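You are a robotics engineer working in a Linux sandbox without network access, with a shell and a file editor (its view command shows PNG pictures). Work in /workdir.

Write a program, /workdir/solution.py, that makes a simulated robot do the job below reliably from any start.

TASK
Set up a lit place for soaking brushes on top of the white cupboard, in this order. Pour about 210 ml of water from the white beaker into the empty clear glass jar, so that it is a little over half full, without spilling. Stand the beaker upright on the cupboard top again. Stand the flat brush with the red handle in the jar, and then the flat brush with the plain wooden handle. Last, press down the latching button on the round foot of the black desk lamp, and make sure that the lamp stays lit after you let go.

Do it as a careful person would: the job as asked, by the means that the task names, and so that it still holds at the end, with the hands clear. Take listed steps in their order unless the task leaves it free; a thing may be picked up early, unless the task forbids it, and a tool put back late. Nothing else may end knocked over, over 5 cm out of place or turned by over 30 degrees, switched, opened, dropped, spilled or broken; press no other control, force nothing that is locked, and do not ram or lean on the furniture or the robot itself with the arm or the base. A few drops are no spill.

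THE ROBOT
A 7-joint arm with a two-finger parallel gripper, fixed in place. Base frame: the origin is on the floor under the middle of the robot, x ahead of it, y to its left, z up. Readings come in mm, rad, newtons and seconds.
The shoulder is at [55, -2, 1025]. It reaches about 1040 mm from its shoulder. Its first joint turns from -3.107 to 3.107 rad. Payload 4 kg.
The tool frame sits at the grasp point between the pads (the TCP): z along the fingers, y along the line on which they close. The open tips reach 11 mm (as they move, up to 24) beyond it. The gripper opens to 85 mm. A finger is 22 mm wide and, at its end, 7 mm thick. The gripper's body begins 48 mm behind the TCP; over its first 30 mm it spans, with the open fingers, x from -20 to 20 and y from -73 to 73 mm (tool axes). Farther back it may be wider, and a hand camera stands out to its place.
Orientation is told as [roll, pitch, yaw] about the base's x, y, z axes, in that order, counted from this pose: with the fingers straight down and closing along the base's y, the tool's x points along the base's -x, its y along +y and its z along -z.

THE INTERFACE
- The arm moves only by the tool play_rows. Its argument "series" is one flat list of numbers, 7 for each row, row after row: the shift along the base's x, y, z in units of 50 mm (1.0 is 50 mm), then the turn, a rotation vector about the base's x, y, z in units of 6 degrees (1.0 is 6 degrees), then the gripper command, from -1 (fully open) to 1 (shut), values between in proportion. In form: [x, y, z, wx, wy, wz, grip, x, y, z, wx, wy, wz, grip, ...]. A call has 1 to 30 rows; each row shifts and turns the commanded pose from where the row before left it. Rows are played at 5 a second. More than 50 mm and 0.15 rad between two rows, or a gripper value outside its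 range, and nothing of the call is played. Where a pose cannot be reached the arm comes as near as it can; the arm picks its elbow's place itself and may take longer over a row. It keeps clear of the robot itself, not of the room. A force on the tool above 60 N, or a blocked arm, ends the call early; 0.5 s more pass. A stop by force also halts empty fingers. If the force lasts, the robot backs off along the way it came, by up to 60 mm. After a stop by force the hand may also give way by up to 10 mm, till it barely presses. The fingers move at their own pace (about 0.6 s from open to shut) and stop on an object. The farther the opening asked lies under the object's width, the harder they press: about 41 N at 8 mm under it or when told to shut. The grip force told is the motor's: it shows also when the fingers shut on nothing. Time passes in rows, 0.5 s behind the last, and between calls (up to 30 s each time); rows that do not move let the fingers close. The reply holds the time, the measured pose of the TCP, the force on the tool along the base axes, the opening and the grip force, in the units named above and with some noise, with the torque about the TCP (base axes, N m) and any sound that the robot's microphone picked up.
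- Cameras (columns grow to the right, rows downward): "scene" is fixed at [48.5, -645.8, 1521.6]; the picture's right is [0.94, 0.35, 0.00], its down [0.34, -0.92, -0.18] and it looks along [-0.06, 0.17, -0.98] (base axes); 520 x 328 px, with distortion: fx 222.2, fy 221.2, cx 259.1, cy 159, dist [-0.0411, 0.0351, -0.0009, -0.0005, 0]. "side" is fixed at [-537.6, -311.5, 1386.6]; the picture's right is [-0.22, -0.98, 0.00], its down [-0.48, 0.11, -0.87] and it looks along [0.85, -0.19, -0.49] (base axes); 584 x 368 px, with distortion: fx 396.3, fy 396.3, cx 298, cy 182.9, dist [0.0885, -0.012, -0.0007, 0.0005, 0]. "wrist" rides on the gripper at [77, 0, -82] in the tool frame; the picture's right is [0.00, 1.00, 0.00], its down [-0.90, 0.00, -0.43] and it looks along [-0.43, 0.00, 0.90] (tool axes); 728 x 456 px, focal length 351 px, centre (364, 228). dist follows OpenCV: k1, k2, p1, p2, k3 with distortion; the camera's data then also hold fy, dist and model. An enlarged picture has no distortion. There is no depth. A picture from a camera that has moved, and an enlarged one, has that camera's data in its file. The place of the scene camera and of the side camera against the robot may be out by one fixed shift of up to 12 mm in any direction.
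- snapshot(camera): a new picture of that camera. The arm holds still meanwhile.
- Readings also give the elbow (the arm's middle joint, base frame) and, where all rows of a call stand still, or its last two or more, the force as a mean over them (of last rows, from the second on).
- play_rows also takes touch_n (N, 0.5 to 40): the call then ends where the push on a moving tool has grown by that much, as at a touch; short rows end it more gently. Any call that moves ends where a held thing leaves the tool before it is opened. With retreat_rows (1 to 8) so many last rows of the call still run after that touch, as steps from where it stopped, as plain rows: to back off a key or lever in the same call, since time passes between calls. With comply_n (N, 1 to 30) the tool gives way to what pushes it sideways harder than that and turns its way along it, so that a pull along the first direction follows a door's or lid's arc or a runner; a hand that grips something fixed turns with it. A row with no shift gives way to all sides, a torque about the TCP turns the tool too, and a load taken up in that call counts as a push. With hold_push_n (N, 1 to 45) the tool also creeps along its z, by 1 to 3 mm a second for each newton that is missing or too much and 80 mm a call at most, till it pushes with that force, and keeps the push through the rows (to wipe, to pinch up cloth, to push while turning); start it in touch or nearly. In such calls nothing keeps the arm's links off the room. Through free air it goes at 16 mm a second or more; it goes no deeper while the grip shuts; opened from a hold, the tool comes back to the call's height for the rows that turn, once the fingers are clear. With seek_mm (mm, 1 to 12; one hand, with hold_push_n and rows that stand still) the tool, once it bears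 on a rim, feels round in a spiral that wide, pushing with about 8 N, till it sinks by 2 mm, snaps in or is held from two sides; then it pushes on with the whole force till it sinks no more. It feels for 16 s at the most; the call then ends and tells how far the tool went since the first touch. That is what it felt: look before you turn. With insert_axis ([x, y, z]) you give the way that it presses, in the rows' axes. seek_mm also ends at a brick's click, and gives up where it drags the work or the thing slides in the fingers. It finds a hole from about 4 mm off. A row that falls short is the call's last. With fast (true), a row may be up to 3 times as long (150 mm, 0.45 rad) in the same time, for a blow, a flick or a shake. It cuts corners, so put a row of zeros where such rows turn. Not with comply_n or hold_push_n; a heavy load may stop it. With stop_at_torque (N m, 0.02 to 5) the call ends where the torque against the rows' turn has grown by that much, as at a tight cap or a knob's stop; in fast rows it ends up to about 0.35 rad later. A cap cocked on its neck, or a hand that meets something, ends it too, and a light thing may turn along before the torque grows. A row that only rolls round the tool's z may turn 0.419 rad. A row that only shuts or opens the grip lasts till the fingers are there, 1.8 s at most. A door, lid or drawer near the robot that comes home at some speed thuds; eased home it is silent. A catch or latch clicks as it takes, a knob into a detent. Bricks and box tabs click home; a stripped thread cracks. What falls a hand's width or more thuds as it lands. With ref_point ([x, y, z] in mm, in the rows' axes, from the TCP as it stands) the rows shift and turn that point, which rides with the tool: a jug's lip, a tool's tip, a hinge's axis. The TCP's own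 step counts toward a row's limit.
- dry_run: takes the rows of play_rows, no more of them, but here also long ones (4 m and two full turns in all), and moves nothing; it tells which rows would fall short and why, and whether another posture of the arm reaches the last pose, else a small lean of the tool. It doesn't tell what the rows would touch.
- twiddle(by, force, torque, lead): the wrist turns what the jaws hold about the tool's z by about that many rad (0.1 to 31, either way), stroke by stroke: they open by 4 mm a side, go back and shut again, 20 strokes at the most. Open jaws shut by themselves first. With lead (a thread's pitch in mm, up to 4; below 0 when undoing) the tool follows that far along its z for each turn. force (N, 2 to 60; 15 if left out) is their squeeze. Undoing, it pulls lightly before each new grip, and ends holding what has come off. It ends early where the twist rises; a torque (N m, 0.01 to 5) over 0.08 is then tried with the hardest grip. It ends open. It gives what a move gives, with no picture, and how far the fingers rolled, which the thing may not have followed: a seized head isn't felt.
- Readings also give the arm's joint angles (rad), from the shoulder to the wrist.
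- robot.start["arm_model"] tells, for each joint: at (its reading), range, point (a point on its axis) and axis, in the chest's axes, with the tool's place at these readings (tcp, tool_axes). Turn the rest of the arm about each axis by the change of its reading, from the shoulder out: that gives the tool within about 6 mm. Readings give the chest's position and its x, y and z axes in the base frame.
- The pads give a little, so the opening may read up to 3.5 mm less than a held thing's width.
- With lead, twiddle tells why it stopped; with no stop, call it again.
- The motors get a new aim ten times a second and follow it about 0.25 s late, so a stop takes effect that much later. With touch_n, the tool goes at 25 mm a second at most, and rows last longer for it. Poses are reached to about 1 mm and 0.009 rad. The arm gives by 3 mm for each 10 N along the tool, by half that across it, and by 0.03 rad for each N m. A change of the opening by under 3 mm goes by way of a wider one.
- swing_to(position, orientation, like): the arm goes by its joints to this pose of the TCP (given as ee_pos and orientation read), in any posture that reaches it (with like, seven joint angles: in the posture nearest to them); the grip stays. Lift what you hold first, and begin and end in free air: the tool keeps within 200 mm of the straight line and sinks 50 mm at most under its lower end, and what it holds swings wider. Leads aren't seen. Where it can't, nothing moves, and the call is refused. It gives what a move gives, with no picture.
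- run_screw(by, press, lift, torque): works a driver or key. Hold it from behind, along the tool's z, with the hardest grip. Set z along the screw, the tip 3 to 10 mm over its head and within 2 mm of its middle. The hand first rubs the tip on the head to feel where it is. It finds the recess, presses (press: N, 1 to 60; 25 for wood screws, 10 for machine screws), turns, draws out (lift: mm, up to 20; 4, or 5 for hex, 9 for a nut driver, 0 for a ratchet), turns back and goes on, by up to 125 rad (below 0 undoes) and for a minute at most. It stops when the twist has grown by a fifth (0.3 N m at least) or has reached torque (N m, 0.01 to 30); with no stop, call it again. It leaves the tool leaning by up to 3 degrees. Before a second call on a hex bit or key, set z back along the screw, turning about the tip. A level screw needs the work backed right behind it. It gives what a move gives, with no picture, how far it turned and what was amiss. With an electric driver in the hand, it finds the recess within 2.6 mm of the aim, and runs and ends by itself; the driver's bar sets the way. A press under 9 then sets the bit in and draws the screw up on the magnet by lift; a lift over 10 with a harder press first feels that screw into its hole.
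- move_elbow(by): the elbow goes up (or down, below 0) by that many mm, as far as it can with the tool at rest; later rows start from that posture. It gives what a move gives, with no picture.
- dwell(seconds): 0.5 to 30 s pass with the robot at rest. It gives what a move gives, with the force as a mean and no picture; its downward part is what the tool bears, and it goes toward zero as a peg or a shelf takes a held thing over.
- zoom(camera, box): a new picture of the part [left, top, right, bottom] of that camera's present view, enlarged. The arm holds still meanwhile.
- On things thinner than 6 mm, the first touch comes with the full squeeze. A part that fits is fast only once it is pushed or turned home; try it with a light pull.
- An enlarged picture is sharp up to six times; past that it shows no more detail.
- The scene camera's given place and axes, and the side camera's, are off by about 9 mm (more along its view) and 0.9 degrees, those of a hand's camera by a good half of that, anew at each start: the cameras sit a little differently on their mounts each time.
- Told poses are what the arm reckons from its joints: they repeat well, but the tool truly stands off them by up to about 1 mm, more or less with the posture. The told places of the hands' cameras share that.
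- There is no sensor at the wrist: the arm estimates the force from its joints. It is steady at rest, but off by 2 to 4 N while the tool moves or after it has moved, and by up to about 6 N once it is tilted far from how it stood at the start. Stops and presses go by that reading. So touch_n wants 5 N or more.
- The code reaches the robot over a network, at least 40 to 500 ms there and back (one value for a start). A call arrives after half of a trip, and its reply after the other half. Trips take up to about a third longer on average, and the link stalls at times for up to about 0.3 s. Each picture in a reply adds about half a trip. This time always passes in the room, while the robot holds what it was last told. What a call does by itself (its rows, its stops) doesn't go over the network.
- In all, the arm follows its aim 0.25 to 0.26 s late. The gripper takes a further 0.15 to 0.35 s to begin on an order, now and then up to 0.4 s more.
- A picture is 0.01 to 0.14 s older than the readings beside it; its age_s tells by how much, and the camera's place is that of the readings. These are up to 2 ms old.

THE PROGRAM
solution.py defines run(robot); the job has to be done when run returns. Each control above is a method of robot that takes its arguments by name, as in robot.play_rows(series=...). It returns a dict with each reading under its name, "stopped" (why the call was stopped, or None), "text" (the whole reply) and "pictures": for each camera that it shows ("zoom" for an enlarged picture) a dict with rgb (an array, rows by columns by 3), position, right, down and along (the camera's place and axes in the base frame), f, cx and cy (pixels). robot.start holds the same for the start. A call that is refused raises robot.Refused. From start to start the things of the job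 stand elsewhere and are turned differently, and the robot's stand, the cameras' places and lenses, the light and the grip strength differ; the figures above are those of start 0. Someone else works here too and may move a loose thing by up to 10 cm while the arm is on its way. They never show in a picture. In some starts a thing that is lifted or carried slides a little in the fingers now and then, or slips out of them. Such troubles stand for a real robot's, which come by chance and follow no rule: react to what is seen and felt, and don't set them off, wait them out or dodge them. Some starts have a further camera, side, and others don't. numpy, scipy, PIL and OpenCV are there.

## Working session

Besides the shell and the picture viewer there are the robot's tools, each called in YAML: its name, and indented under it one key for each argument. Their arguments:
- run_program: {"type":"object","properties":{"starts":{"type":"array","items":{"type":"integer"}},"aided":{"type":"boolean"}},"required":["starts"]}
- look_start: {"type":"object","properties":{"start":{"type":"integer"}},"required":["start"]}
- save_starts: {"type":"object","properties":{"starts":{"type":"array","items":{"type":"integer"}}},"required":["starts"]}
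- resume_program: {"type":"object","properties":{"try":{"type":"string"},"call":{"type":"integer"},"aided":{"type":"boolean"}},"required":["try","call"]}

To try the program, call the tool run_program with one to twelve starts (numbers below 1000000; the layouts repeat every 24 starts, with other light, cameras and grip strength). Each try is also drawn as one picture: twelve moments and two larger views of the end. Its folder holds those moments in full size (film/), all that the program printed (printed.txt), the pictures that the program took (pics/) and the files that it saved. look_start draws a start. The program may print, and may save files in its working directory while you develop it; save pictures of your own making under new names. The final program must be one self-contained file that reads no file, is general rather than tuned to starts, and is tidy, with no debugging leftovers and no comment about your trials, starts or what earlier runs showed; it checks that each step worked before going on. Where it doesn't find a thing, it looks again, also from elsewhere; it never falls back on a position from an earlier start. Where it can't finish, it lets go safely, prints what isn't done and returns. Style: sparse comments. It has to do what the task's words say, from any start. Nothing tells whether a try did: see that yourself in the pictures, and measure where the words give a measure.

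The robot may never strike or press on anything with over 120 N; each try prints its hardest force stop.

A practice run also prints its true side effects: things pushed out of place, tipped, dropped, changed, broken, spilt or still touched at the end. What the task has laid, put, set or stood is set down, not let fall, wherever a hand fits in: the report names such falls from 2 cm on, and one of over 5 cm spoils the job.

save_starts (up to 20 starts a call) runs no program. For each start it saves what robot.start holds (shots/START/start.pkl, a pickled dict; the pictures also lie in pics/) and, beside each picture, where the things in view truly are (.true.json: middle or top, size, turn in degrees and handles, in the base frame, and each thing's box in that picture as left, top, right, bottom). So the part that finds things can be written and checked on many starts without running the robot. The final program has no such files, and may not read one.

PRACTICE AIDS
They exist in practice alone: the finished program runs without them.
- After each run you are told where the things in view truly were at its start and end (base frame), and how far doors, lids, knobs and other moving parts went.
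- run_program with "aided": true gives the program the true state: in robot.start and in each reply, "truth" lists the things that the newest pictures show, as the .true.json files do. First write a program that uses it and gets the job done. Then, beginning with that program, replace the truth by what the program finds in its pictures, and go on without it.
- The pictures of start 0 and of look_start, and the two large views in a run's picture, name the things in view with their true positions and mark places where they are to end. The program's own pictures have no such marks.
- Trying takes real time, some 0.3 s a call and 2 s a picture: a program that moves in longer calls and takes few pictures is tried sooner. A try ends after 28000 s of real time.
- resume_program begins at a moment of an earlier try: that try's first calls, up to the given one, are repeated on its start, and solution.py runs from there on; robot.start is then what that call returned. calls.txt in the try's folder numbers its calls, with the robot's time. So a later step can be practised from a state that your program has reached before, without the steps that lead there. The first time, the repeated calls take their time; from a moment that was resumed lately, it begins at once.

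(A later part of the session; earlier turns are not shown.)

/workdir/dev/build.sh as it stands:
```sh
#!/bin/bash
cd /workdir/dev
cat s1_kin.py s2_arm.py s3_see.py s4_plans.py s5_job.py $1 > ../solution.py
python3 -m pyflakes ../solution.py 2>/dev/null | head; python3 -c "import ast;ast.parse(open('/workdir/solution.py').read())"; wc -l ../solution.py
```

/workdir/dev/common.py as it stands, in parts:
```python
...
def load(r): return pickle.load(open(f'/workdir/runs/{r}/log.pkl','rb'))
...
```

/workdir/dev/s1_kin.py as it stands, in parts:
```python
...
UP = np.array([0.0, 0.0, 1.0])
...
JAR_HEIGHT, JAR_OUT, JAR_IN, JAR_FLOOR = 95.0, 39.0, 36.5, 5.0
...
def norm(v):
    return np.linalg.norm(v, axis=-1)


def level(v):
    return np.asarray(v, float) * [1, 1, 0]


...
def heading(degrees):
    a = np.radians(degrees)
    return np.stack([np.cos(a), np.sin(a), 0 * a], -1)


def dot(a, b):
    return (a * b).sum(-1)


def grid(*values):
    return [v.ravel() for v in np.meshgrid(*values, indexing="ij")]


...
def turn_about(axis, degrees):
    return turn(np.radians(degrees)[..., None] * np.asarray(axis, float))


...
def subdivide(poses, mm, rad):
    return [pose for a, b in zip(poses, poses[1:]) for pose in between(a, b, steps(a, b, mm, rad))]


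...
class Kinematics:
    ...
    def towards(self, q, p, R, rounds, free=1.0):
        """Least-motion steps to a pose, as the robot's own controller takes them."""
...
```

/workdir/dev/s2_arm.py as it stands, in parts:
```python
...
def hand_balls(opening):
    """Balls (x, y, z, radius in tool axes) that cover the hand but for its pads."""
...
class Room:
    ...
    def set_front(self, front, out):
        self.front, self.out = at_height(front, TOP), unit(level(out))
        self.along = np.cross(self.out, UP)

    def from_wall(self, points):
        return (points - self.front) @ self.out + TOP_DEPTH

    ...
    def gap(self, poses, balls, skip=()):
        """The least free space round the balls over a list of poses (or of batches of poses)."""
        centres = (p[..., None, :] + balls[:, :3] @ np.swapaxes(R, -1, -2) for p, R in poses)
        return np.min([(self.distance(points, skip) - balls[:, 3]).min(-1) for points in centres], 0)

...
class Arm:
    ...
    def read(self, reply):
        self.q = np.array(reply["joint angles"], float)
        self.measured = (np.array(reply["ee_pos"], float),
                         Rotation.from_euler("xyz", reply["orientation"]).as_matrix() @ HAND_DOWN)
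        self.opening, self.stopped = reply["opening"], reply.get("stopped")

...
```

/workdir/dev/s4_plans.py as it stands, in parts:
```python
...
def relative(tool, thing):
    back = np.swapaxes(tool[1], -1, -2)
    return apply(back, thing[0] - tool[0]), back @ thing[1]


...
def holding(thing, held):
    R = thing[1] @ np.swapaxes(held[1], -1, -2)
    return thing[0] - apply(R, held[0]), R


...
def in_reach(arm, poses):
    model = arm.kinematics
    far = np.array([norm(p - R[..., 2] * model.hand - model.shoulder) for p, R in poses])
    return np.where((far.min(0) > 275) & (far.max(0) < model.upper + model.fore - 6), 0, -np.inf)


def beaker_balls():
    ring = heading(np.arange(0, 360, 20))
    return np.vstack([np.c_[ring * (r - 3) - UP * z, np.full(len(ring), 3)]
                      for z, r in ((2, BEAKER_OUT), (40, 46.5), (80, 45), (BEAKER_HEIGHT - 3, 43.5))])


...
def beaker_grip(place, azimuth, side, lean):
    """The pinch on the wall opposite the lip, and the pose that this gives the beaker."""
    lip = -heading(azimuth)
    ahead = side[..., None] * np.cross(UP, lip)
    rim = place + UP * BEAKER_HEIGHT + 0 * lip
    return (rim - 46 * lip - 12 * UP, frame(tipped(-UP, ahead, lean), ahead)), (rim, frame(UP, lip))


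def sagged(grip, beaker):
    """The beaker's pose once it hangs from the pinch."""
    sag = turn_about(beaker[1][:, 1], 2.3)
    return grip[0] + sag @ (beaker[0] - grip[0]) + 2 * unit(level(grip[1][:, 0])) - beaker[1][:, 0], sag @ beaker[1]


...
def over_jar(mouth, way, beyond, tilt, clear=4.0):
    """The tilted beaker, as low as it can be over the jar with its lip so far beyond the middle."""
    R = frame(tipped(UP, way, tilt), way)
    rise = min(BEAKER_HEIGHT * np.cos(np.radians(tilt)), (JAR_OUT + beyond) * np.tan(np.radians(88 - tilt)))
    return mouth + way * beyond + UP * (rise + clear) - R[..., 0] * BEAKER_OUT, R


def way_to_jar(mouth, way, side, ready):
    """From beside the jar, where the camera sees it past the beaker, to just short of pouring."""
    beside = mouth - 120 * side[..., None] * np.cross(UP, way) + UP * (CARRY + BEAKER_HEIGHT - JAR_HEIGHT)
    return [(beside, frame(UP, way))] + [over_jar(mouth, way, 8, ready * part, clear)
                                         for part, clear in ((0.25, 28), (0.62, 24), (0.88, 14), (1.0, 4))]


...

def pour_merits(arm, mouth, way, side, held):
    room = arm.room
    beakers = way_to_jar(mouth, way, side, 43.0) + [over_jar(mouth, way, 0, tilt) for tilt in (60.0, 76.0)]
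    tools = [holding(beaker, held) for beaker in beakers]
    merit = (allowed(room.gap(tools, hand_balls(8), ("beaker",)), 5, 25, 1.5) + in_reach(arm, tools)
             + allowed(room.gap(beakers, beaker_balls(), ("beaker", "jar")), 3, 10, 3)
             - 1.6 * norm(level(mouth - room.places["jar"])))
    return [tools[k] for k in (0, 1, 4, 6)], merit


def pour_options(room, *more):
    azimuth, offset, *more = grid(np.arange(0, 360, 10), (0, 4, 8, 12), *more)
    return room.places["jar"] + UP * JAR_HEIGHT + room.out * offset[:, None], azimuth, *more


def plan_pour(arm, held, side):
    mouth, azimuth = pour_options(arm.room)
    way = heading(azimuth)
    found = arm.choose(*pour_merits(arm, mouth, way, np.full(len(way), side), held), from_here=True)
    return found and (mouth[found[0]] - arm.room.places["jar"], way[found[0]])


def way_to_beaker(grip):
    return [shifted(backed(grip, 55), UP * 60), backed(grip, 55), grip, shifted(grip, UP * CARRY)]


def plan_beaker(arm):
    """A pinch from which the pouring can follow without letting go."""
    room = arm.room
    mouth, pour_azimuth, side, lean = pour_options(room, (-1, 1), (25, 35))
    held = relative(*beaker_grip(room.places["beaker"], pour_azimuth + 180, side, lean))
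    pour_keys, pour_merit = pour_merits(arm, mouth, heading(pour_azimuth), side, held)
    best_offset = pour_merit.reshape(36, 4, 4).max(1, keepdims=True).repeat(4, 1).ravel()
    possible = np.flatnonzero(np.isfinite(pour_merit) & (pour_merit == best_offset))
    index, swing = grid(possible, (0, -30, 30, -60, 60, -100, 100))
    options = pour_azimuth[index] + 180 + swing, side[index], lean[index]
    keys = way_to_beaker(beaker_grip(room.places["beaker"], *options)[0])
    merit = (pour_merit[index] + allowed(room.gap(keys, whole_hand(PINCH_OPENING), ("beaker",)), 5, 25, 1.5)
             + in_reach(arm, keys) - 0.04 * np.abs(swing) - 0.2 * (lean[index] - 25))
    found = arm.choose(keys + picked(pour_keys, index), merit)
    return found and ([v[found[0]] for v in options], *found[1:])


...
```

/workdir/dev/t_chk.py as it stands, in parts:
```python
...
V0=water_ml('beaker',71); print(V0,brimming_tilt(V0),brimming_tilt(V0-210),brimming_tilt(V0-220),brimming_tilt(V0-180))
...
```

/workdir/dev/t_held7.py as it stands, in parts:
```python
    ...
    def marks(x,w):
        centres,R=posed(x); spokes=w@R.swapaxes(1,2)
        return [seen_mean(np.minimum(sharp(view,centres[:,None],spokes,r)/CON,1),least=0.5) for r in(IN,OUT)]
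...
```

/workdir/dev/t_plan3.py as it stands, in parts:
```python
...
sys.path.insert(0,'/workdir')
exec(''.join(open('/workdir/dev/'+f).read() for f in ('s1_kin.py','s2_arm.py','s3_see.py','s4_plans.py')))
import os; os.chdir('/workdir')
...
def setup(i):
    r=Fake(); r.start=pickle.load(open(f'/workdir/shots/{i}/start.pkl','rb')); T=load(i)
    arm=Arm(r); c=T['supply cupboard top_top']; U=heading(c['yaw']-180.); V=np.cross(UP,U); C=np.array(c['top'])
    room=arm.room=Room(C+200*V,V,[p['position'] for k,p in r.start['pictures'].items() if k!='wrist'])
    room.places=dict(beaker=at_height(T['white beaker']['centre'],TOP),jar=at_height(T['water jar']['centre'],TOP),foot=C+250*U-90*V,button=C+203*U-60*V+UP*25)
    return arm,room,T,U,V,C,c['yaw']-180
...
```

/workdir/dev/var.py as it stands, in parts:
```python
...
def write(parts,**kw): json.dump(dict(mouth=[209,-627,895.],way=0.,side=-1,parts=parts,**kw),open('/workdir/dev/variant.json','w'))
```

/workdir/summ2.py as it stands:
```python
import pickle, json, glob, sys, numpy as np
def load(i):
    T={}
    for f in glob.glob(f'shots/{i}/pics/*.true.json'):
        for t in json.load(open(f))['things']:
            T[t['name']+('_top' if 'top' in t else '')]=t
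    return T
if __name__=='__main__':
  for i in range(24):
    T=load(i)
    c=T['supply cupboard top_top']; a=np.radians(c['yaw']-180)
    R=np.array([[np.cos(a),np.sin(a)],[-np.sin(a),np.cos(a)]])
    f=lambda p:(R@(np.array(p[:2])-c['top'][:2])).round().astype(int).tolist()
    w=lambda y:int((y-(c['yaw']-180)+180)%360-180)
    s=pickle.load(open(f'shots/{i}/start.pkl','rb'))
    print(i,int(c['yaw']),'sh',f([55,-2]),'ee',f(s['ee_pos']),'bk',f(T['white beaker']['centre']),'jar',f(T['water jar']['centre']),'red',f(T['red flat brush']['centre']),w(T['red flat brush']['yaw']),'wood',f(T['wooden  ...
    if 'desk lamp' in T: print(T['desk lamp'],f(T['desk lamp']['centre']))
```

View /workdir/pics/a.png

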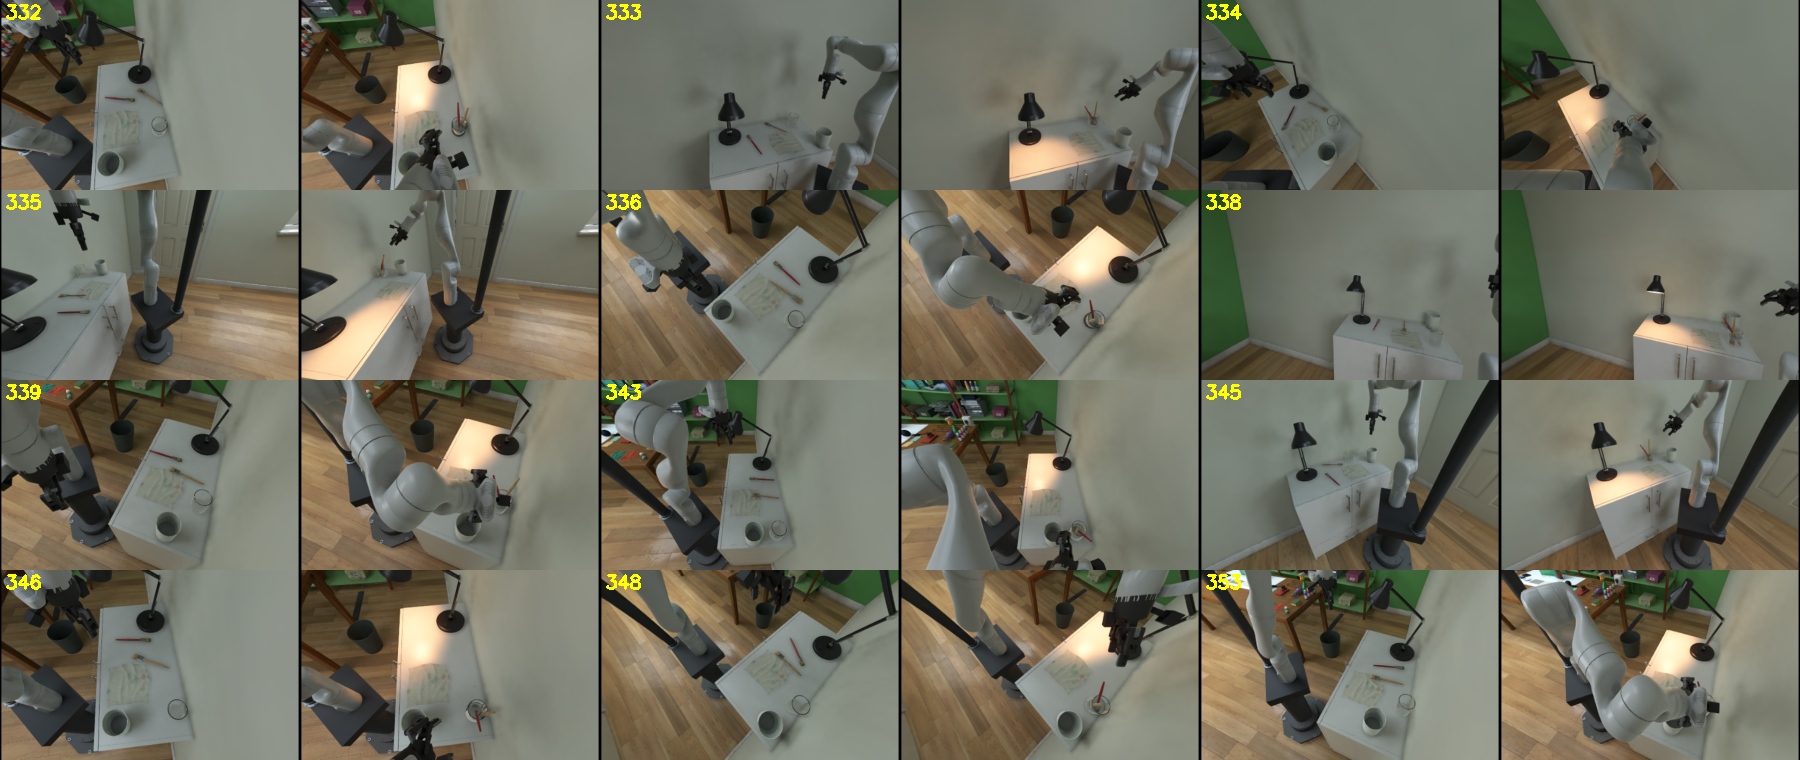

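```bash
cd /workdir/dev; grep -h "find_front (V0" ../runs/057_start353/out.txt | tail -1; grep -h "spot foot True" ../runs/057_start353/out.txt | head -3; grep -H "plan_beaker" ../runs/0{32,33,34,39,50,57}_*/out.txt | sed -E 's/.*start([0-9]+).*\(\((.*)\),\[.*\],(.*)\)/\1 \2 \3/' | awk '$3<-25{print $1%24, $0}' | sort -n | uniq | tr '\n' ';'; cat > t_353.py <<'EOF'
import sys,re
exec(open('/workdir/dev/t_plan3.py').read().split("if __name__")[0])
arm,room,T,U,V,C,y0=setup(17); room.places.pop('button'); true_front=room.front,room.out
r='/workdir/runs/057_start353'
l=[x for x in open(r+'/out.txt') if 'find_front (V0' in x][-1]; nums=[float(v) for v in re.findall(r'-?\d+\.?\d*',l.split('->')[1])]
print('true jar from wall',room.from_wall(room.places['jar']))
room.set_front(np.array(nums[:3]),room.out); room.places['jar']=np.array([593.06,-474.7,800]); print('est',room.from_wall(room.places['jar']))
log=pickle.load(open(r+'/log.pkl','rb'))
for k in (16,22,28):
    held=log[k][5]
    az,off=grid(np.arange(0,360,2.5),(0,4,8,12)); mouth=room.places['jar']+UP*JAR_HEIGHT+room.out*off[:,None]; way=heading(az); side=np.ones(len(az))
    beakers = way_to_jar(mouth, way, side, 43.0) + [over_jar(mouth, way, 0, tilt) for tilt in (60.0, 76.0)]
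    tools=[holding(b,held) for b in beakers]
    hg=room.gap(tools,hand_balls(8),('beaker',)); bg=room.gap(beakers,beaker_balls(),('beaker','jar')); ok=np.isfinite(in_reach(arm,tools))
    s=np.minimum(hg-5,bg-3); s[~ok]=-99
    print(k,[(az[i],off[i],round(hg[i],1),round(bg[i],1)) for i in np.argsort(-s)[:7]])
EOF
python3 t_353.py | sed 's/np.float64//g; s/np.int64//g'
```

```text
   34  = find_front (V0,V1,V2) [  56.8     -> ([ 444.4  -113.79  800.  ],[-0.71  0.71 -0.  ]) 
    8   spot foot True [ 848.81 -133.6   812.  ] 
   13   spot foot True [ 845.82 -138.36  812.  ] 
   34  spot foot True [ 837.93 -133.47  812.  ] 
1 169 230,-1,35 -27.45 ;1 193 230,-1,35 -27.85 ;1 313 230,-1,35 -26.28 ;6 150 250,-1,35 -48.53 ;6 174 440,1,35 -50.61 ;12 156 150,-1,35 -25.07 ;12 180 120,-1,35 -28.92 ;12 348 120,-1,35 -29.43 ;17 161 440,1,35 -54.17 ;17 185 380,1,35 -61.62 ;17 305 380,1,35 -60.99 ;17 353 440,1,35 -56.98 ;17 353 440,1,35 -57.85 ;17 353 440,1,35 -57.97 ;17 353 440,1,35 -58.86 ;20 164 260,-1,35 -29.99 ;20 188 260,-1,35 -28.54 ;20 308 260,-1,35 -28.60 ;20 332 260,-1,35 -30.99 ;23 167 430,1,35 -33.17 ;23 191 430,1,35 -35.04 ;23 311 430,1,35 -32.39 ;23 335 430,1,35 -33.75 ;true jar from wall 43.60808101421338
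est 41.67959751077103
16 [((225.0), (12), (11.6), (6.9)), ((227.5), (12), (7.8), (7.4)), ((222.5), (12), (8.8), (4.9)), ((225.0), (8), (7.6), (2.9)), ((230.0), (12), (3.9), (8.0)), ((227.5), (8), (3.8), (3.4)), ((222.5), (8), (4.8), (0.9))]
22 [((225.0), (12), (12.1), (6.9)), ((227.5), (12), (8.2), (7.4)), ((222.5), (12), (9.3), (4.9)), ((225.0), (8), (8.1), (2.9)), ((230.0), (12), (4.3), (8.0)), ((227.5), (8), (4.2), (3.4)), ((222.5), (8), (5.3), (0.9))]
28 [((227.5), (12), (11.0), (7.4)), ((225.0), (12), (14.9), (6.9)), ((230.0), (12), (7.2), (8.0)), ((222.5), (12), (12.1), (4.9)), ((227.5), (8), (7.0), (3.4)), ((225.0), (8), (10.9), (2.9)), ((232.5), (12), (3.4), (8.7))]
```

```bash
cd /workdir/dev; mkdir -p bak6; cp s?_*.py bak6/; python3 - <<'EOF'
def sub(f, old, new):
    s=open(f).read(); assert s.count(old)==1, (f, old); open(f,'w').write(s.replace(old,new))
f='s4_plans.py'
sub(f, "def pour_merits(arm, mouth, way, side, held):", "def pour_merits(arm, mouth, way, side, held, least):")
sub(f, """room.gap(tools, hand_balls(8), ("beaker",)), 5, 25, 1.5)""", """room.gap(tools, hand_balls(8), ("beaker",)), least, 25, 1.5)""")
sub(f, """def pour_options(room, *more):
    azimuth, offset, *more = grid(np.arange(0, 360, 10), (0, 4, 8, 12), *more)
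""", """def pour_options(room, step, *more):
    \"\"\"The ways are counted from the wall's direction: close to the wall, the beaker fits only along it.\"\"\"
    along = np.degrees(np.arctan2(room.along[1], room.along[0]))
    azimuth, offset, *more = grid(along + np.arange(0, 360, step), (0, 4, 8, 12), *more)
""")
sub(f, "    mouth, azimuth = pour_options(arm.room)\n", "    mouth, azimuth = pour_options(arm.room, 2.5)\n")
sub(f, "np.full(len(way), side), held), from_here=True)", "np.full(len(way), side), held, 4), from_here=True)")
sub(f, "pour_options(room, (-1, 1), (25, 35))", "pour_options(room, 10, (-1, 1), (25, 35))")
sub(f, "heading(pour_azimuth), side, held)\n", "heading(pour_azimuth), side, held, 7)\n")
EOF
cat > t_pourplan.py <<'EOF'
import sys
src=open('/workdir/dev/t_plan3.py').read().split("if __name__")[0].replace("'/workdir/dev/'+f","'/workdir/dev/"+sys.argv[1]+"/'+f")
exec(src)
rng=np.random.default_rng(1)
for i in range(24):
    out=[]; fails=0; n=0
    for rep in range(4 if i in (1,6,12,17,20,23) else 1):
        arm,room,T,U,V,C,y0=setup(i); room.places.pop('button'); arm.q=np.array([-1.2,.2,0,1.7,0,1.,0])
        mid=room.front+room.along*dot(room.places['jar']-room.front,room.along)
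        room.set_front(mid+room.out*(rng.normal(1.0,2.0)),turn_about(UP,rng.normal(0,0.4))@room.out)
        p=plan_beaker(arm)
        if not p: out.append('NOGRIP'); continue
        o,q,m=p; grip,home=beaker_grip(room.places['beaker'],*o); keys=way_to_beaker(grip)
        q=q[None]
        for pose in subdivide(keys,30,0.1): q,_=arm.kinematics.towards(q,*pose,4)
        arm.q=q[0]; arm.pose=keys[-1]; marks=[]
        for k in range(4):
            b=sagged(grip,home); R=turn_about(b[1][:,0],rng.normal(0,2.5))@turn_about(b[1][:,1],rng.normal(0,0.7))
            b=(grip[0]+R@(b[0]-grip[0])+rng.normal(0,0.8,3),R@b[1]); held=relative(grip,b)
            t=time.time(); pl=plan_pour(arm,held,o[1]); t=time.time()-t; n+=1
            if not pl: fails+=1; continue
            bs=way_to_jar(room.places['jar']+pl[0],pl[1],np.array(o[1]),43.)+[over_jar(room.places['jar']+pl[0],pl[1],0,tl) for tl in (60.,76.)]
            marks.append((room.gap([holding(x,held) for x in bs],hand_balls(8),('beaker',)),room.gap(bs,beaker_balls(),('beaker','jar')),norm(level(pl[0]))))
        if marks: marks=np.array(marks); out.append('m%.0f h%.0f b%.0f o%.0f'%(m,min(marks[:,0].min(),99),min(marks[:,1].min(),99),marks[:,2].max()))
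    print(i,'fails %d/%d'%(fails,n),' | '.join(out),flush=True)
EOF
export OMP_NUM_THREADS=1; (timeout 550 python3 t_pourplan.py bak6 > /tmp/o0.txt 2>&1 & timeout 550 python3 t_pourplan.py . > /tmp/o1.txt 2>&1; wait); echo OLD; cat /tmp/o0.txt; echo NEW; cat /tmp/o1.txt
```

```text
OLD
0 fails 0/4 m-23 h17 b11 o0
1 fails 0/16 m-30 h10 b12 o12 | m-26 h17 b10 o8 | m-27 h14 b10 o8 | m-28 h14 b10 o12
2 fails 0/4 m-8 h54 b62 o0
3 fails 0/4 m-10 h20 b14 o0
4 fails 0/4 m-11 h25 b16 o0
5 fails 0/4 m-4 h25 b50 o0
6 fails 0/16 m-54 h6 b9 o12 | m-49 h8 b11 o12 | m-50 h13 b10 o12 | m-49 h11 b10 o12
7 fails 0/4 m-8 h19 b46 o0
8 fails 0/4 m-10 h29 b25 o0
9 fails 0/4 m-9 h38 b33 o0
10 fails 0/4 m-20 h16 b19 o0
11 fails 0/4 m-6 h26 b46 o0
12 fails 0/16 m-29 h18 b9 o12 | m-31 h18 b11 o12 | m-27 h19 b10 o8 | m-33 h20 b10 o12
13 fails 0/4 m-13 h54 b62 o0
14 fails 0/4 m-7 h31 b62 o0
15 fails 0/4 m-5 h23 b49 o0
16 fails 0/4 m-14 h28 b20 o0
17 fails 1/16 m-61 h8 b8 o12 | m-48 h6 b12 o12 | m-53 h8 b9 o12 | m-62 h7 b8 o12
18 fails 0/4 m-11 h33 b32 o0
19 fails 0/4 m-18 h23 b13 o0
20 fails 0/16 m-28 h16 b10 o4 | m-28 h16 b11 o4 | m-26 h18 b11 o4 | m-33 h10 b8 o8
21 fails 0/4 m-11 h39 b51 o0
22 fails 0/4 m-7 h22 b38 o0
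23 fails 1/16 m-34 h6 b11 o4 | m-41 h6 b12 o8 | m-29 h9 b10 o0 | m-32 h9 b13 o4
NEW
0 fails 0/4 m-22 h17 b10 o0
1 fails 0/16 m-21 h7 b11 o4 | m-17 h19 b9 o4 | m-18 h15 b9 o4 | m-19 h12 b12 o4
2 fails 0/4 m-8 h54 b62 o0
3 fails 0/4 m-8 h25 b22 o0
4 fails 0/4 m-10 h27 b19 o0
5 fails 0/4 m-4 h27 b57 o0
6 fails 0/16 m-46 h8 b8 o12 | m-39 h16 b10 o12 | m-43 h9 b9 o12 | m-42 h14 b9 o12
7 fails 0/4 m-8 h25 b45 o0
8 fails 0/4 m-10 h25 b12 o0
9 fails 0/4 m-6 h22 b40 o0
10 fails 0/4 m-12 h23 b18 o0
11 fails 0/4 m-6 h28 b46 o0
12 fails 0/16 m-29 h20 b9 o12 | m-31 h18 b11 o8 | m-27 h19 b10 o4 | m-33 h18 b10 o12
13 fails 0/4 m-13 h53 b62 o0
14 fails 0/4 m-7 h28 b31 o0
15 fails 0/4 m-5 h25 b48 o0
16 fails 0/4 m-13 h26 b15 o0
17 fails 0/16 m-53 h15 b6 o12 | m-36 h17 b11 o12 | m-45 h7 b8 o12 | m-53 h14 b6 o12
18 fails 0/4 m-11 h25 b33 o0
19 fails 0/4 m-16 h23 b13 o0
20 fails 0/16 m-19 h18 b13 o0 | m-19 h19 b11 o0 | m-17 h20 b15 o0 | m-24 h7 b10 o0
21 fails 0/4 m-11 h41 b55 o0
22 fails 0/4 m-8 h28 b45 o0
23 fails 0/16 m-26 h14 b10 o4 | m-30 h5 b11 o12 | m-21 h21 b9 o4 | m-22 h16 b12 o4
```

```bash
cd /workdir/dev; sed -i 's/side, held, 7)/side, held, 5)/; s/side), held, 4), from_here/side), held, 3), from_here/' s4_plans.py; grep -n "pour_merits(" s4_plans.py; mkdir -p bak7; cp s?_*.py bak7/; ./build.sh trace.py; awk 'length>120' s?_*.py
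```

```text
125:def pour_merits(arm, mouth, way, side, held, least):
145:    found = arm.choose(*pour_merits(arm, mouth, way, np.full(len(way), side), held, 3), from_here=True)
158:    pour_keys, pour_merit = pour_merits(arm, mouth, heading(pour_azimuth), side, held, 5)
1978 ../solution.py
```

run_program:
  starts: [337,340,342,352,355,356,359,360,363,370,372,377]

```text
start 337: the program ran to its end; ended at 273 s after 135 calls; force stops 0; side effects: none; picture: runs/058_start337/film.png
truly, at the start (base frame, mm): white beaker middle [447.0, -575.0, 860.0], turned 49.0 degrees; water jar middle [555.0, -496.0, 847.0], turned -101.0 degrees; supply cupboard top top [600.0, -246.0, 800.0], turned -135.0 degrees; red flat brush middle [615.0, -72.0, 805.0], turned 137.0 degrees; water jar top [555.0, -496.0, 805.0], turned -101.0 degrees; wooden paste brush middle [629.0, -355.0, 805.0], turned -46.0 degrees; desk lamp switch middle [786.0, -144.0, 822.0], slid to -0.0 (shut 0.0, open 2.0); paint rag middle [466.0, -289.0, 801.0], its own corners [[320.0, -290.0, 801.0], [457.0, -429.0, 801.0], [598.0, -292.0, 801.0], [462.0, -153.0, 802.0]], 100% lying open
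truly, at the end (base frame, mm): white beaker middle [447.0, -575.0, 860.0], turned 49.0 degrees; water jar middle [555.0, -496.0, 847.0], turned -101.0 degrees; supply cupboard top top [600.0, -246.0, 800.0], turned -135.0 degrees; red flat brush middle [535.0, -508.0, 886.0], turned 33.0 degrees; water jar top [555.0, -496.0, 805.0], turned -101.0 degrees; wooden paste brush middle [562.0, -528.0, 903.0], turned 104.0 degrees; desk lamp switch middle [786.0, -144.0, 822.0], slid to -0.0 (shut 0.0, open 2.0); paint rag middle [466.0, -289.0, 801.0], its own corners [[320.0, -290.0, 801.0], [457.0, -429.0, 801.0], [598.0, -292.0, 802.0], [462.0, -153.0, 802.0]], 100% lying open
truly, parts that move: desk lamp switch slides from 0 (shut) to 2 (open) mm: -0 at the start, -0 to 1.5 on the way, -0 at the end; left supply cupboard door turns from 0 (shut) to 108 (open) degrees: 0 at the start, 0 to 0 on the way, 0 at the end; right supply cupboard door turns from 0 (shut) to 108 (open) degrees: 0 at the start, 0 to 0 on the way, 0 at the end
The jar holds about 209 ml.
Both brushes stand in the water and the lamp is lit.

start 340: the program ran to its end; ended at 355 s after 173 calls; force stops 0; side effects: none; picture: runs/058_start340/film.png
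truly, at the start (base frame, mm): white beaker middle [67.0, -451.0, 860.0], turned 47.0 degrees; water jar middle [145.0, -621.0, 847.0], turned 152.0 degrees; supply cupboard top top [400.0, -498.0, 800.0], turned 180.0 degrees; red flat brush middle [471.0, -467.0, 805.0], turned 109.0 degrees; water jar top [145.0, -621.0, 805.0], turned 152.0 degrees; wooden paste brush middle [366.0, -640.0, 805.0], turned 10.0 degrees; desk lamp switch middle [603.0, -558.0, 822.0], slid to -0.0 (shut 0.0, open 2.0); paint rag middle [275.0, -434.0, 801.0], its own corners [[171.0, -332.0, 801.0], [170.0, -527.0, 801.0], [366.0, -529.0, 802.0], [368.0, -335.0, 802.0]], 100% lying open
truly, at the end (base frame, mm): white beaker middle [64.0, -454.0, 860.0], turned 43.0 degrees; water jar middle [145.0, -621.0, 847.0], turned 152.0 degrees; supply cupboard top top [400.0, -498.0, 800.0], turned 180.0 degrees; red flat brush middle [123.0, -629.0, 887.0], turned 15.0 degrees; water jar top [145.0, -621.0, 805.0], turned 152.0 degrees; wooden paste brush middle [146.0, -653.0, 904.0], turned 92.0 degrees; desk lamp switch middle [603.0, -558.0, 822.0], slid to -0.0 (shut 0.0, open 2.0); paint rag middle [275.0, -434.0, 801.0], its own corners [[171.0, -332.0, 801.0], [170.0, -527.0, 801.0], [366.0, -529.0, 802.0], [368.0, -335.0, 802.0]], 100% lying open
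truly, parts that move: desk lamp switch slides from 0 (shut) to 2 (open) mm: -0 at the start, -0 to 1.4 on the way, -0 at the end; right supply cupboard door turns from 0 (shut) to 108 (open) degrees: 0 at the start, 0 to 0 on the way, 0 at the end; left supply cupboard door turns from 0 (shut) to 108 (open) degrees: 0 at the start, 0 to 0 on the way, 0 at the end
The jar holds about 211 ml.
Trying again: the arm was stopped on its way.
The wooden brush has slipped out of the fingers.
Both brushes stand in the water and the lamp is lit.

start 342: the program ran to its end; ended at 329 s after 151 calls; force stops 0; side effects: none; picture: runs/058_start342/film.png
truly, at the start (base frame, mm): white beaker middle [392.0, -418.0, 860.0], turned -11.0 degrees; water jar middle [538.0, -529.0, 847.0], turned 51.0 degrees; supply cupboard top top [635.0, -210.0, 800.0], turned -135.0 degrees; red flat brush middle [608.0, -85.0, 805.0], turned -45.0 degrees; water jar top [538.0, -529.0, 805.0], turned 51.0 degrees; wooden paste brush middle [578.0, -125.0, 805.0], turned 137.0 degrees; paint rag middle [502.0, -254.0, 801.0], its own corners [[356.0, -255.0, 801.0], [493.0, -393.0, 801.0], [634.0, -256.0, 802.0], [498.0, -118.0, 802.0]], 100% lying open
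truly, at the end (base frame, mm): white beaker middle [393.0, -421.0, 860.0], turned -13.0 degrees; water jar middle [538.0, -529.0, 847.0], turned 51.0 degrees; supply cupboard top top [635.0, -210.0, 800.0], turned -135.0 degrees; red flat brush middle [543.0, -506.0, 886.0], turned -104.0 degrees; water jar top [538.0, -529.0, 805.0], turned 51.0 degrees; wooden paste brush middle [570.0, -531.0, 903.0], turned 172.0 degrees; desk lamp switch middle [821.0, -109.0, 822.0], slid to -0.0 (shut 0.0, open 2.0); paint rag middle [502.0, -254.0, 801.0], its own corners [[356.0, -255.0, 801.0], [493.0, -393.0, 801.0], [634.0, -256.0, 802.0], [498.0, -118.0, 802.0]], 100% lying open
truly, parts that move: desk lamp switch slides from 0 (shut) to 2 (open) mm: -0 at the start, -0 to 1.4 on the way, -0 at the end; left supply cupboard door turns from 0 (shut) to 108 (open) degrees: 0 at the start, 0 to 0 on the way, 0 at the end; right supply cupboard door turns from 0 (shut) to 108 (open) degrees: 0 at the start, 0 to 0 on the way, 0 at the end
The jar holds about 210 ml.
Trying again: the fingers have missed the red brush.
Both brushes stand in the water and the lamp is lit.

start 352: the program ran to its end; ended at 304 s after 149 calls; force stops 0; side effects: none; picture: runs/058_start352/film.png
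truly, at the start (base frame, mm): white beaker middle [258.0, -269.0, 860.0], turned -3.0 degrees; water jar middle [407.0, -479.0, 847.0], turned 123.0 degrees; supply cupboard top top [564.0, -140.0, 800.0], turned -135.0 degrees; red flat brush middle [588.0, -54.0, 805.0], turned 116.0 degrees; water jar top [407.0, -479.0, 805.0], turned 123.0 degrees; wooden paste brush middle [553.0, -350.0, 805.0], turned -168.0 degrees; desk lamp switch middle [750.0, -39.0, 822.0], slid to -0.0 (shut 0.0, open 2.0); paint rag middle [431.0, -183.0, 801.0], its own corners [[285.0, -185.0, 801.0], [422.0, -323.0, 801.0], [563.0, -186.0, 802.0], [427.0, -47.0, 802.0]], 100% lying open
truly, at the end (base frame, mm): white beaker middle [259.0, -269.0, 860.0], turned -7.0 degrees; water jar middle [407.0, -479.0, 847.0], turned 123.0 degrees; supply cupboard top top [564.0, -140.0, 800.0], turned -135.0 degrees; red flat brush middle [387.0, -490.0, 886.0], turned 33.0 degrees; water jar top [407.0, -479.0, 805.0], turned 123.0 degrees; wooden paste brush middle [414.0, -510.0, 903.0], turned 102.0 degrees; desk lamp switch middle [750.0, -39.0, 822.0], slid to -0.0 (shut 0.0, open 2.0)
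truly, parts that move: desk lamp switch slides from 0 (shut) to 2 (open) mm: -0 at the start, -0 to 1.6 on the way, -0 at the end; right supply cupboard door turns from 0 (shut) to 108 (open) degrees: 0 at the start, 0 to 0 on the way, 0 at the end; left supply cupboard door turns from 0 (shut) to 108 (open) degrees: 0 at the start, 0 to 0 on the way, 0 at the end
The jar holds about 210 ml.
Both brushes stand in the water and the lamp is lit.

start 355: the program ran to its end; ended at 315 s after 162 calls; force stops 0; side effects: none; picture: runs/058_start355/film.png
truly, at the start (base frame, mm): white beaker middle [-1.0, -381.0, 860.0], turned 141.0 degrees; water jar middle [88.0, -641.0, 847.0], turned -95.0 degrees; supply cupboard top top [350.0, -498.0, 800.0], turned 180.0 degrees; red flat brush middle [427.0, -535.0, 805.0], turned 98.0 degrees; water jar top [88.0, -641.0, 805.0], turned -95.0 degrees; wooden paste brush middle [323.0, -582.0, 805.0], turned -107.0 degrees; desk lamp switch middle [553.0, -558.0, 822.0], slid to -0.0 (shut 0.0, open 2.0); paint rag middle [225.0, -434.0, 801.0], its own corners [[121.0, -332.0, 801.0], [120.0, -527.0, 801.0], [316.0, -529.0, 802.0], [318.0, -335.0, 802.0]], 100% lying open
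truly, at the end (base frame, mm): white beaker middle [0.0, -382.0, 860.0], turned 135.0 degrees; water jar middle [88.0, -641.0, 847.0], turned -95.0 degrees; supply cupboard top top [350.0, -498.0, 800.0], turned 180.0 degrees; red flat brush middle [107.0, -628.0, 886.0], turned -148.0 degrees; water jar top [88.0, -641.0, 805.0], turned -95.0 degrees; wooden paste brush middle [112.0, -662.0, 903.0], turned 142.0 degrees; desk lamp switch middle [553.0, -558.0, 822.0], slid to -0.0 (shut 0.0, open 2.0); paint rag middle [225.0, -434.0, 801.0], its own corners [[121.0, -332.0, 801.0], [120.0, -527.0, 801.0], [316.0, -529.0, 802.0], [318.0, -335.0, 802.0]], 100% lying open
truly, parts that move: desk lamp switch slides from 0 (shut) to 2 (open) mm: -0 at the start, -0 to 2 on the way, -0 at the end; right supply cupboard door turns from 0 (shut) to 108 (open) degrees: 0 at the start, 0 to 0 on the way, 0 at the end; left supply cupboard door turns from 0 (shut) to 108 (open) degrees: 0 at the start, 0 to 0 on the way, 0 at the end
The jar holds about 211 ml.
Trying again: the arm was stopped on its way.
The red brush has slipped out of the fingers.
Both brushes stand in the water and the lamp is lit.

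start 356: the program ran to its end; ended at 362 s after 152 calls; force stops 0; side effects: none; picture: runs/058_start356/film.png
truly, at the start (base frame, mm): white beaker middle [171.0, -317.0, 860.0], turned 155.0 degrees; water jar middle [439.0, -396.0, 847.0], turned -65.0 degrees; supply cupboard top top [458.0, -175.0, 800.0], turned -135.0 degrees; red flat brush middle [460.0, -83.0, 805.0], turned -61.0 degrees; water jar top [439.0, -396.0, 805.0], turned -65.0 degrees; wooden paste brush middle [583.0, -230.0, 805.0], turned 88.0 degrees; desk lamp switch middle [644.0, -74.0, 822.0], slid to -0.0 (shut 0.0, open 2.0); desk lamp middle [626.0, 10.0, 1028.0], turned -135.0 degrees
truly, at the end (base frame, mm): white beaker middle [171.0, -317.0, 860.0], turned 152.0 degrees; water jar middle [439.0, -396.0, 847.0], turned -65.0 degrees; supply cupboard top top [458.0, -175.0, 800.0], turned -135.0 degrees; red flat brush middle [457.0, -381.0, 886.0], turned -137.0 degrees; water jar top [439.0, -396.0, 805.0], turned -65.0 degrees; wooden paste brush middle [469.0, -405.0, 904.0], turned 165.0 degrees; desk lamp switch middle [644.0, -74.0, 822.0], slid to -0.0 (shut 0.0, open 2.0); paint rag middle [325.0, -218.0, 801.0], its own corners [[179.0, -220.0, 801.0], [316.0, -358.0, 801.0], [457.0, -221.0, 802.0], [321.0, -83.0, 802.0]], 100% lying open
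truly, parts that move: desk lamp switch slides from 0 (shut) to 2 (open) mm: -0 at the start, -0 to 1.7 on the way, -0 at the end; right supply cupboard door turns from 0 (shut) to 108 (open) degrees: 0 at the start, 0 to 0 on the way, 0 at the end; left supply cupboard door turns from 0 (shut) to 108 (open) degrees: 0 at the start, 0 to 0 on the way, 0 at the end
The jar holds about 208 ml.
Both brushes stand in the water and the lamp is lit.

start 359: the program ran to its end; ended at 262 s after 135 calls; force stops 0; side effects: none; picture: runs/058_start359/film.png
truly, at the start (base frame, mm): white beaker middle [274.0, -483.0, 860.0], turned 172.0 degrees; water jar middle [435.0, -549.0, 847.0], turned 38.0 degrees; supply cupboard top top [529.0, -246.0, 800.0], turned -135.0 degrees; red flat brush middle [545.0, -129.0, 805.0], turned 149.0 degrees; water jar top [435.0, -549.0, 805.0], turned 38.0 degrees; wooden paste brush middle [542.0, -301.0, 806.0], turned -33.0 degrees; paint rag middle [396.0, -289.0, 801.0], its own corners [[250.0, -290.0, 801.0], [387.0, -429.0, 801.0], [528.0, -292.0, 801.0], [392.0, -153.0, 802.0]], 100% lying open
truly, at the end (base frame, mm): white beaker middle [273.0, -483.0, 860.0], turned 173.0 degrees; water jar middle [435.0, -549.0, 847.0], turned 38.0 degrees; supply cupboard top top [529.0, -246.0, 800.0], turned -135.0 degrees; red flat brush middle [416.0, -563.0, 886.0], turned 33.0 degrees; water jar top [435.0, -549.0, 805.0], turned 38.0 degrees; wooden paste brush middle [443.0, -580.0, 903.0], turned 102.0 degrees; desk lamp switch middle [715.0, -144.0, 822.0], slid to -0.0 (shut 0.0, open 2.0); paint rag middle [397.0, -287.0, 801.0], its own corners [[251.0, -291.0, 801.0], [390.0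, -427.0, 801.0], [529.0, -289.0, 802.0], [391.0, -152.0, 802.0]], 100% lying open
truly, parts that move: desk lamp switch slides from 0 (shut) to 2 (open) mm: -0 at the start, -0 to 1.6 on the way, -0 at the end; right supply cupboard door turns from 0 (shut) to 108 (open) degrees: 0 at the start, 0 to 0 on the way, 0 at the end; left supply cupboard door turns from 0 (shut) to 108 (open) degrees: 0 at the start, 0 to 0 on the way, 0 at the end
The jar holds about 207 ml.
Both brushes stand in the water and the lamp is lit.

start 360: the program ran to its end; ended at 371 s after 160 calls; force stops 0; side effects: none; picture: runs/058_start360/film.png
truly, at the start (base frame, mm): white beaker middle [29.0, -477.0, 860.0], turned -25.0 degrees; water jar middle [243.0, -741.0, 847.0], turned -20.0 degrees; supply cupboard top top [350.0, -598.0, 800.0], turned 180.0 degrees; red flat brush middle [429.0, -552.0, 805.0], turned 89.0 degrees; water jar top [243.0, -741.0, 805.0], turned -20.0 degrees; wooden paste brush middle [341.0, -625.0, 805.0], turned -81.0 degrees; desk lamp switch middle [553.0, -658.0, 822.0], slid to -0.0 (shut 0.0, open 2.0)
truly, at the end (base frame, mm): white beaker middle [27.0, -475.0, 860.0], turned -28.0 degrees; water jar middle [243.0, -741.0, 847.0], turned -20.0 degrees; supply cupboard top top [350.0, -598.0, 800.0], turned 180.0 degrees; red flat brush middle [247.0, -718.0, 886.0], turned -103.0 degrees; water jar top [243.0, -741.0, 805.0], turned -20.0 degrees; wooden paste brush middle [215.0, -726.0, 904.0], turned -29.0 degrees; desk lamp switch middle [553.0, -658.0, 822.0], slid to -0.0 (shut 0.0, open 2.0); paint rag middle [226.0, -535.0, 801.0], its own corners [[122.0, -432.0, 801.0], [121.0, -627.0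, 801.0], [318.0, -630.0, 802.0], [319.0, -435.0, 802.0]], 100% lying open
truly, parts that move: desk lamp switch slides from 0 (shut) to 2 (open) mm: -0 at the start, -0 to 2 on the way, -0 at the end; right supply cupboard door turns from 0 (shut) to 108 (open) degrees: 0 at the start, 0 to 0 on the way, 0 at the end; left supply cupboard door turns from 0 (shut) to 108 (open) degrees: 0 at the start, 0 to 0 on the way, 0 at the end
The jar holds about 207 ml.
Both brushes stand in the water and the lamp is lit.

start 363: the program ran to its end; ended at 372 s after 189 calls; force stops 0; side effects: none; picture: runs/058_start363/film.png
truly, at the start (base frame, mm): white beaker middle [383.0, -505.0, 860.0], turned 106.0 degrees; water jar middle [578.0, -457.0, 847.0], turned 2.0 degrees; supply cupboard top top [600.0, -246.0, 800.0], turned -135.0 degrees; red flat brush middle [573.0, -120.0, 805.0], turned -45.0 degrees; water jar top [578.0, -457.0, 805.0], turned 2.0 degrees; wooden paste brush middle [613.0, -290.0, 805.0], turned 127.0 degrees; desk lamp switch middle [786.0, -144.0, 822.0], slid to -0.0 (shut 0.0, open 2.0); paint rag middle [466.0, -289.0, 801.0], its own corners [[320.0, -290.0, 801.0], [457.0, -429.0, 801.0], [598.0, -292.0, 802.0], [462.0, -153.0, 802.0]], 100% lying open
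truly, at the end (base frame, mm): white beaker middle [463.0, -507.0, 860.0], turned 132.0 degrees; water jar middle [578.0, -457.0, 847.0], turned 2.0 degrees; supply cupboard top top [600.0, -246.0, 800.0], turned -135.0 degrees; red flat brush middle [599.0, -446.0, 886.0], turned -155.0 degrees; water jar top [578.0, -457.0, 805.0], turned 2.0 degrees; wooden paste brush middle [599.0, -481.0, 900.0], turned 134.0 degrees; desk lamp switch middle [786.0, -144.0, 822.0], slid to -0.0 (shut 0.0, open 2.0); paint rag middle [466.0, -289.0, 801.0], its own corners [[320.0, -290.0, 801.0], [457.0, -429.0, 801.0], [598.0, -292.0, 802.0], [462.0, -153.0, 802.0]], 100% lying open
truly, parts that move: desk lamp switch slides from 0 (shut) to 2 (open) mm: -0 at the start, -0 to 1.6 on the way, -0 at the end; left supply cupboard door turns from 0 (shut) to 108 (open) degrees: 0 at the start, 0 to 0 on the way, 0 at the end; right supply cupboard door turns from 0 (shut) to 108 (open) degrees: 0 at the start, 0 to 0 on the way, 0 at the end
Pouring was interrupted: the beaker has slid in the fingers.
Pouring was interrupted: the arm was stopped on its way.
The beaker has slipped out of the fingers.
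The jar holds about 213 ml.
Both brushes stand in the water and the lamp is lit.

start 370: the program ran to its end; ended at 360 s after 164 calls; force stops 0; side effects: none; picture: runs/058_start370/film.png
truly, at the start (base frame, mm): white beaker middle [200.0, -355.0, 860.0], turned 154.0 degrees; water jar middle [386.0, -509.0, 847.0], turned -103.0 degrees; supply cupboard top top [494.0, -211.0, 800.0], turned -135.0 degrees; red flat brush middle [567.0, -106.0, 805.0], turned -53.0 degrees; water jar top [386.0, -509.0, 805.0], turned -103.0 degrees; wooden paste brush middle [519.0, -265.0, 805.0], turned 107.0 degrees; desk lamp switch middle [680.0, -109.0, 822.0], slid to -0.0 (shut 0.0, open 2.0); paint rag middle [360.0, -254.0, 801.0], its own corners [[214.0, -255.0, 801.0], [351.0, -394.0, 801.0], [492.0, -256.0, 802.0], [356.0, -118.0, 802.0]], 100% lying open
truly, at the end (base frame, mm): white beaker middle [200.0, -355.0, 860.0], turned 154.0 degrees; water jar middle [386.0, -509.0, 847.0], turned -103.0 degrees; supply cupboard top top [494.0, -211.0, 800.0], turned -135.0 degrees; red flat brush middle [365.0, -520.0, 886.0], turned 33.0 degrees; water jar top [386.0, -509.0, 805.0], turned -103.0 degrees; wooden paste brush middle [387.0, -541.0, 904.0], turned 89.0 degrees; desk lamp switch middle [680.0, -109.0, 822.0], slid to -0.0 (shut 0.0, open 2.0); paint rag middle [360.0, -254.0, 801.0], its own corners [[214.0, -255.0, 801.0], [351.0, -394.0, 801.0], [492.0, -256.0, 802.0], [356.0, -118.0, 802.0]], 100% lying open
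truly, parts that move: desk lamp switch slides from 0 (shut) to 2 (open) mm: -0 at the start, -0 to 1.6 on the way, -0 at the end; right supply cupboard door turns from 0 (shut) to 108 (open) degrees: 0 at the start, 0 to 0 on the way, 0 at the end; left supply cupboard door turns from 0 (shut) to 108 (open) degrees: 0 at the start, 0 to 0 on the way, 0 at the end
The jar holds about 209 ml.
Both brushes stand in the water and the lamp is lit.

start 372: the program ran to its end; ended at 286 s after 151 calls; force stops 0; side effects: none; picture: runs/058_start372/film.png
truly, at the start (base frame, mm): white beaker middle [76.0, -599.0, 860.0], turned 152.0 degrees; water jar middle [225.0, -647.0, 847.0], turned -18.0 degrees; supply cupboard top top [400.0, -498.0, 800.0], turned 180.0 degrees; red flat brush middle [488.0, -472.0, 805.0], turned -120.0 degrees; water jar top [225.0, -647.0, 805.0], turned -18.0 degrees; wooden paste brush middle [387.0, -485.0, 805.0], turned 87.0 degrees; desk lamp switch middle [603.0, -558.0, 822.0], slid to -0.0 (shut 0.0, open 2.0); paint rag middle [275.0, -434.0, 801.0], its own corners [[171.0, -332.0, 801.0], [170.0, -527.0, 801.0], [366.0, -530.0, 802.0], [368.0, -335.0, 802.0]], 100% lying open
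truly, at the end (base frame, mm): white beaker middle [73.0, -599.0, 860.0], turned 152.0 degrees; water jar middle [225.0, -647.0, 847.0], turned -18.0 degrees; supply cupboard top top [400.0, -498.0, 800.0], turned 180.0 degrees; red flat brush middle [248.0, -647.0, 887.0], turned 175.0 degrees; water jar top [225.0, -647.0, 805.0], turned -18.0 degrees; wooden paste brush middle [216.0, -677.0, 904.0], turned 82.0 degrees; desk lamp switch middle [603.0, -558.0, 822.0], slid to -0.0 (shut 0.0, open 2.0); paint rag middle [279.0, -440.0, 801.0], its own corners [[169.0, -344.0, 801.0], [180.0, -539.0, 801.0], [376.0, -530.0, 802.0], [366.0, -336.0, 802.0]], 100% lying open
truly, parts that move: desk lamp switch slides from 0 (shut) to 2 (open) mm: -0 at the start, -0 to 1.6 on the way, -0 at the end; left supply cupboard door turns from 0 (shut) to 108 (open) degrees: 0 at the start, 0 to 0 on the way, 0 at the end; right supply cupboard door turns from 0 (shut) to 108 (open) degrees: 0 at the start, 0 to 0 on the way, 0 at the end
The jar holds about 209 ml.
Both brushes stand in the water and the lamp is lit.

start 377: the program ran to its end; ended at 548 s after 225 calls; force stops 0; side effects: spilled 79 ml or g; something was spilt; picture: runs/058_start377/film.png
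truly, at the start (base frame, mm): white beaker middle [407.0, -493.0, 860.0], turned 171.0 degrees; water jar middle [594.0, -476.0, 847.0], turned 11.0 degrees; supply cupboard top top [600.0, -246.0, 800.0], turned -135.0 degrees; red flat brush middle [682.0, -211.0, 805.0], turned -28.0 degrees; water jar top [594.0, -476.0, 805.0], turned 11.0 degrees; wooden paste brush middle [612.0, -294.0, 805.0], turned 141.0 degrees; desk lamp switch middle [786.0, -144.0, 822.0], slid to -0.0 (shut 0.0, open 2.0)
truly, at the end (base frame, mm): white beaker middle [426.0, -346.0, 861.0], turned -19.0 degrees; water jar middle [594.0, -476.0, 847.0], turned 11.0 degrees; supply cupboard top top [600.0, -246.0, 800.0], turned -135.0 degrees; red flat brush middle [571.0, -476.0, 887.0], turned 1.0 degrees; water jar top [594.0, -476.0, 805.0], turned 11.0 degrees; wooden paste brush middle [586.0, -446.0, 904.0], turned -68.0 degrees; desk lamp switch middle [786.0, -144.0, 822.0], slid to -0.0 (shut 0.0, open 2.0); paint rag middle [467.0, -295.0, 801.0], its own corners [[321.0, -303.0, 801.0], [464.0, -434.0, 801.0], [598.0, -293.0, 801.0], [457.0, -160.0, 802.0]], 100% lying open
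truly, parts that move: desk lamp switch slides from 0 (shut) to 2 (open) mm: -0 at the start, -0 to 1.5 on the way, -0 at the end; right supply cupboard door turns from 0 (shut) to 108 (open) degrees: 0 at the start, 0 to 0 on the way, 0 at the end; left supply cupboard door turns from 0 (shut) to 108 (open) degrees: 0 at the start, 0 to 0 on the way, 0 at the end
Pouring was interrupted: the arm was stopped on its way.
The beaker has slipped out of the fingers.
The jar holds about 218 ml.
Stopped: the wooden brush no longer stands in the jar. Not done: checking that the brushes still stand.
```

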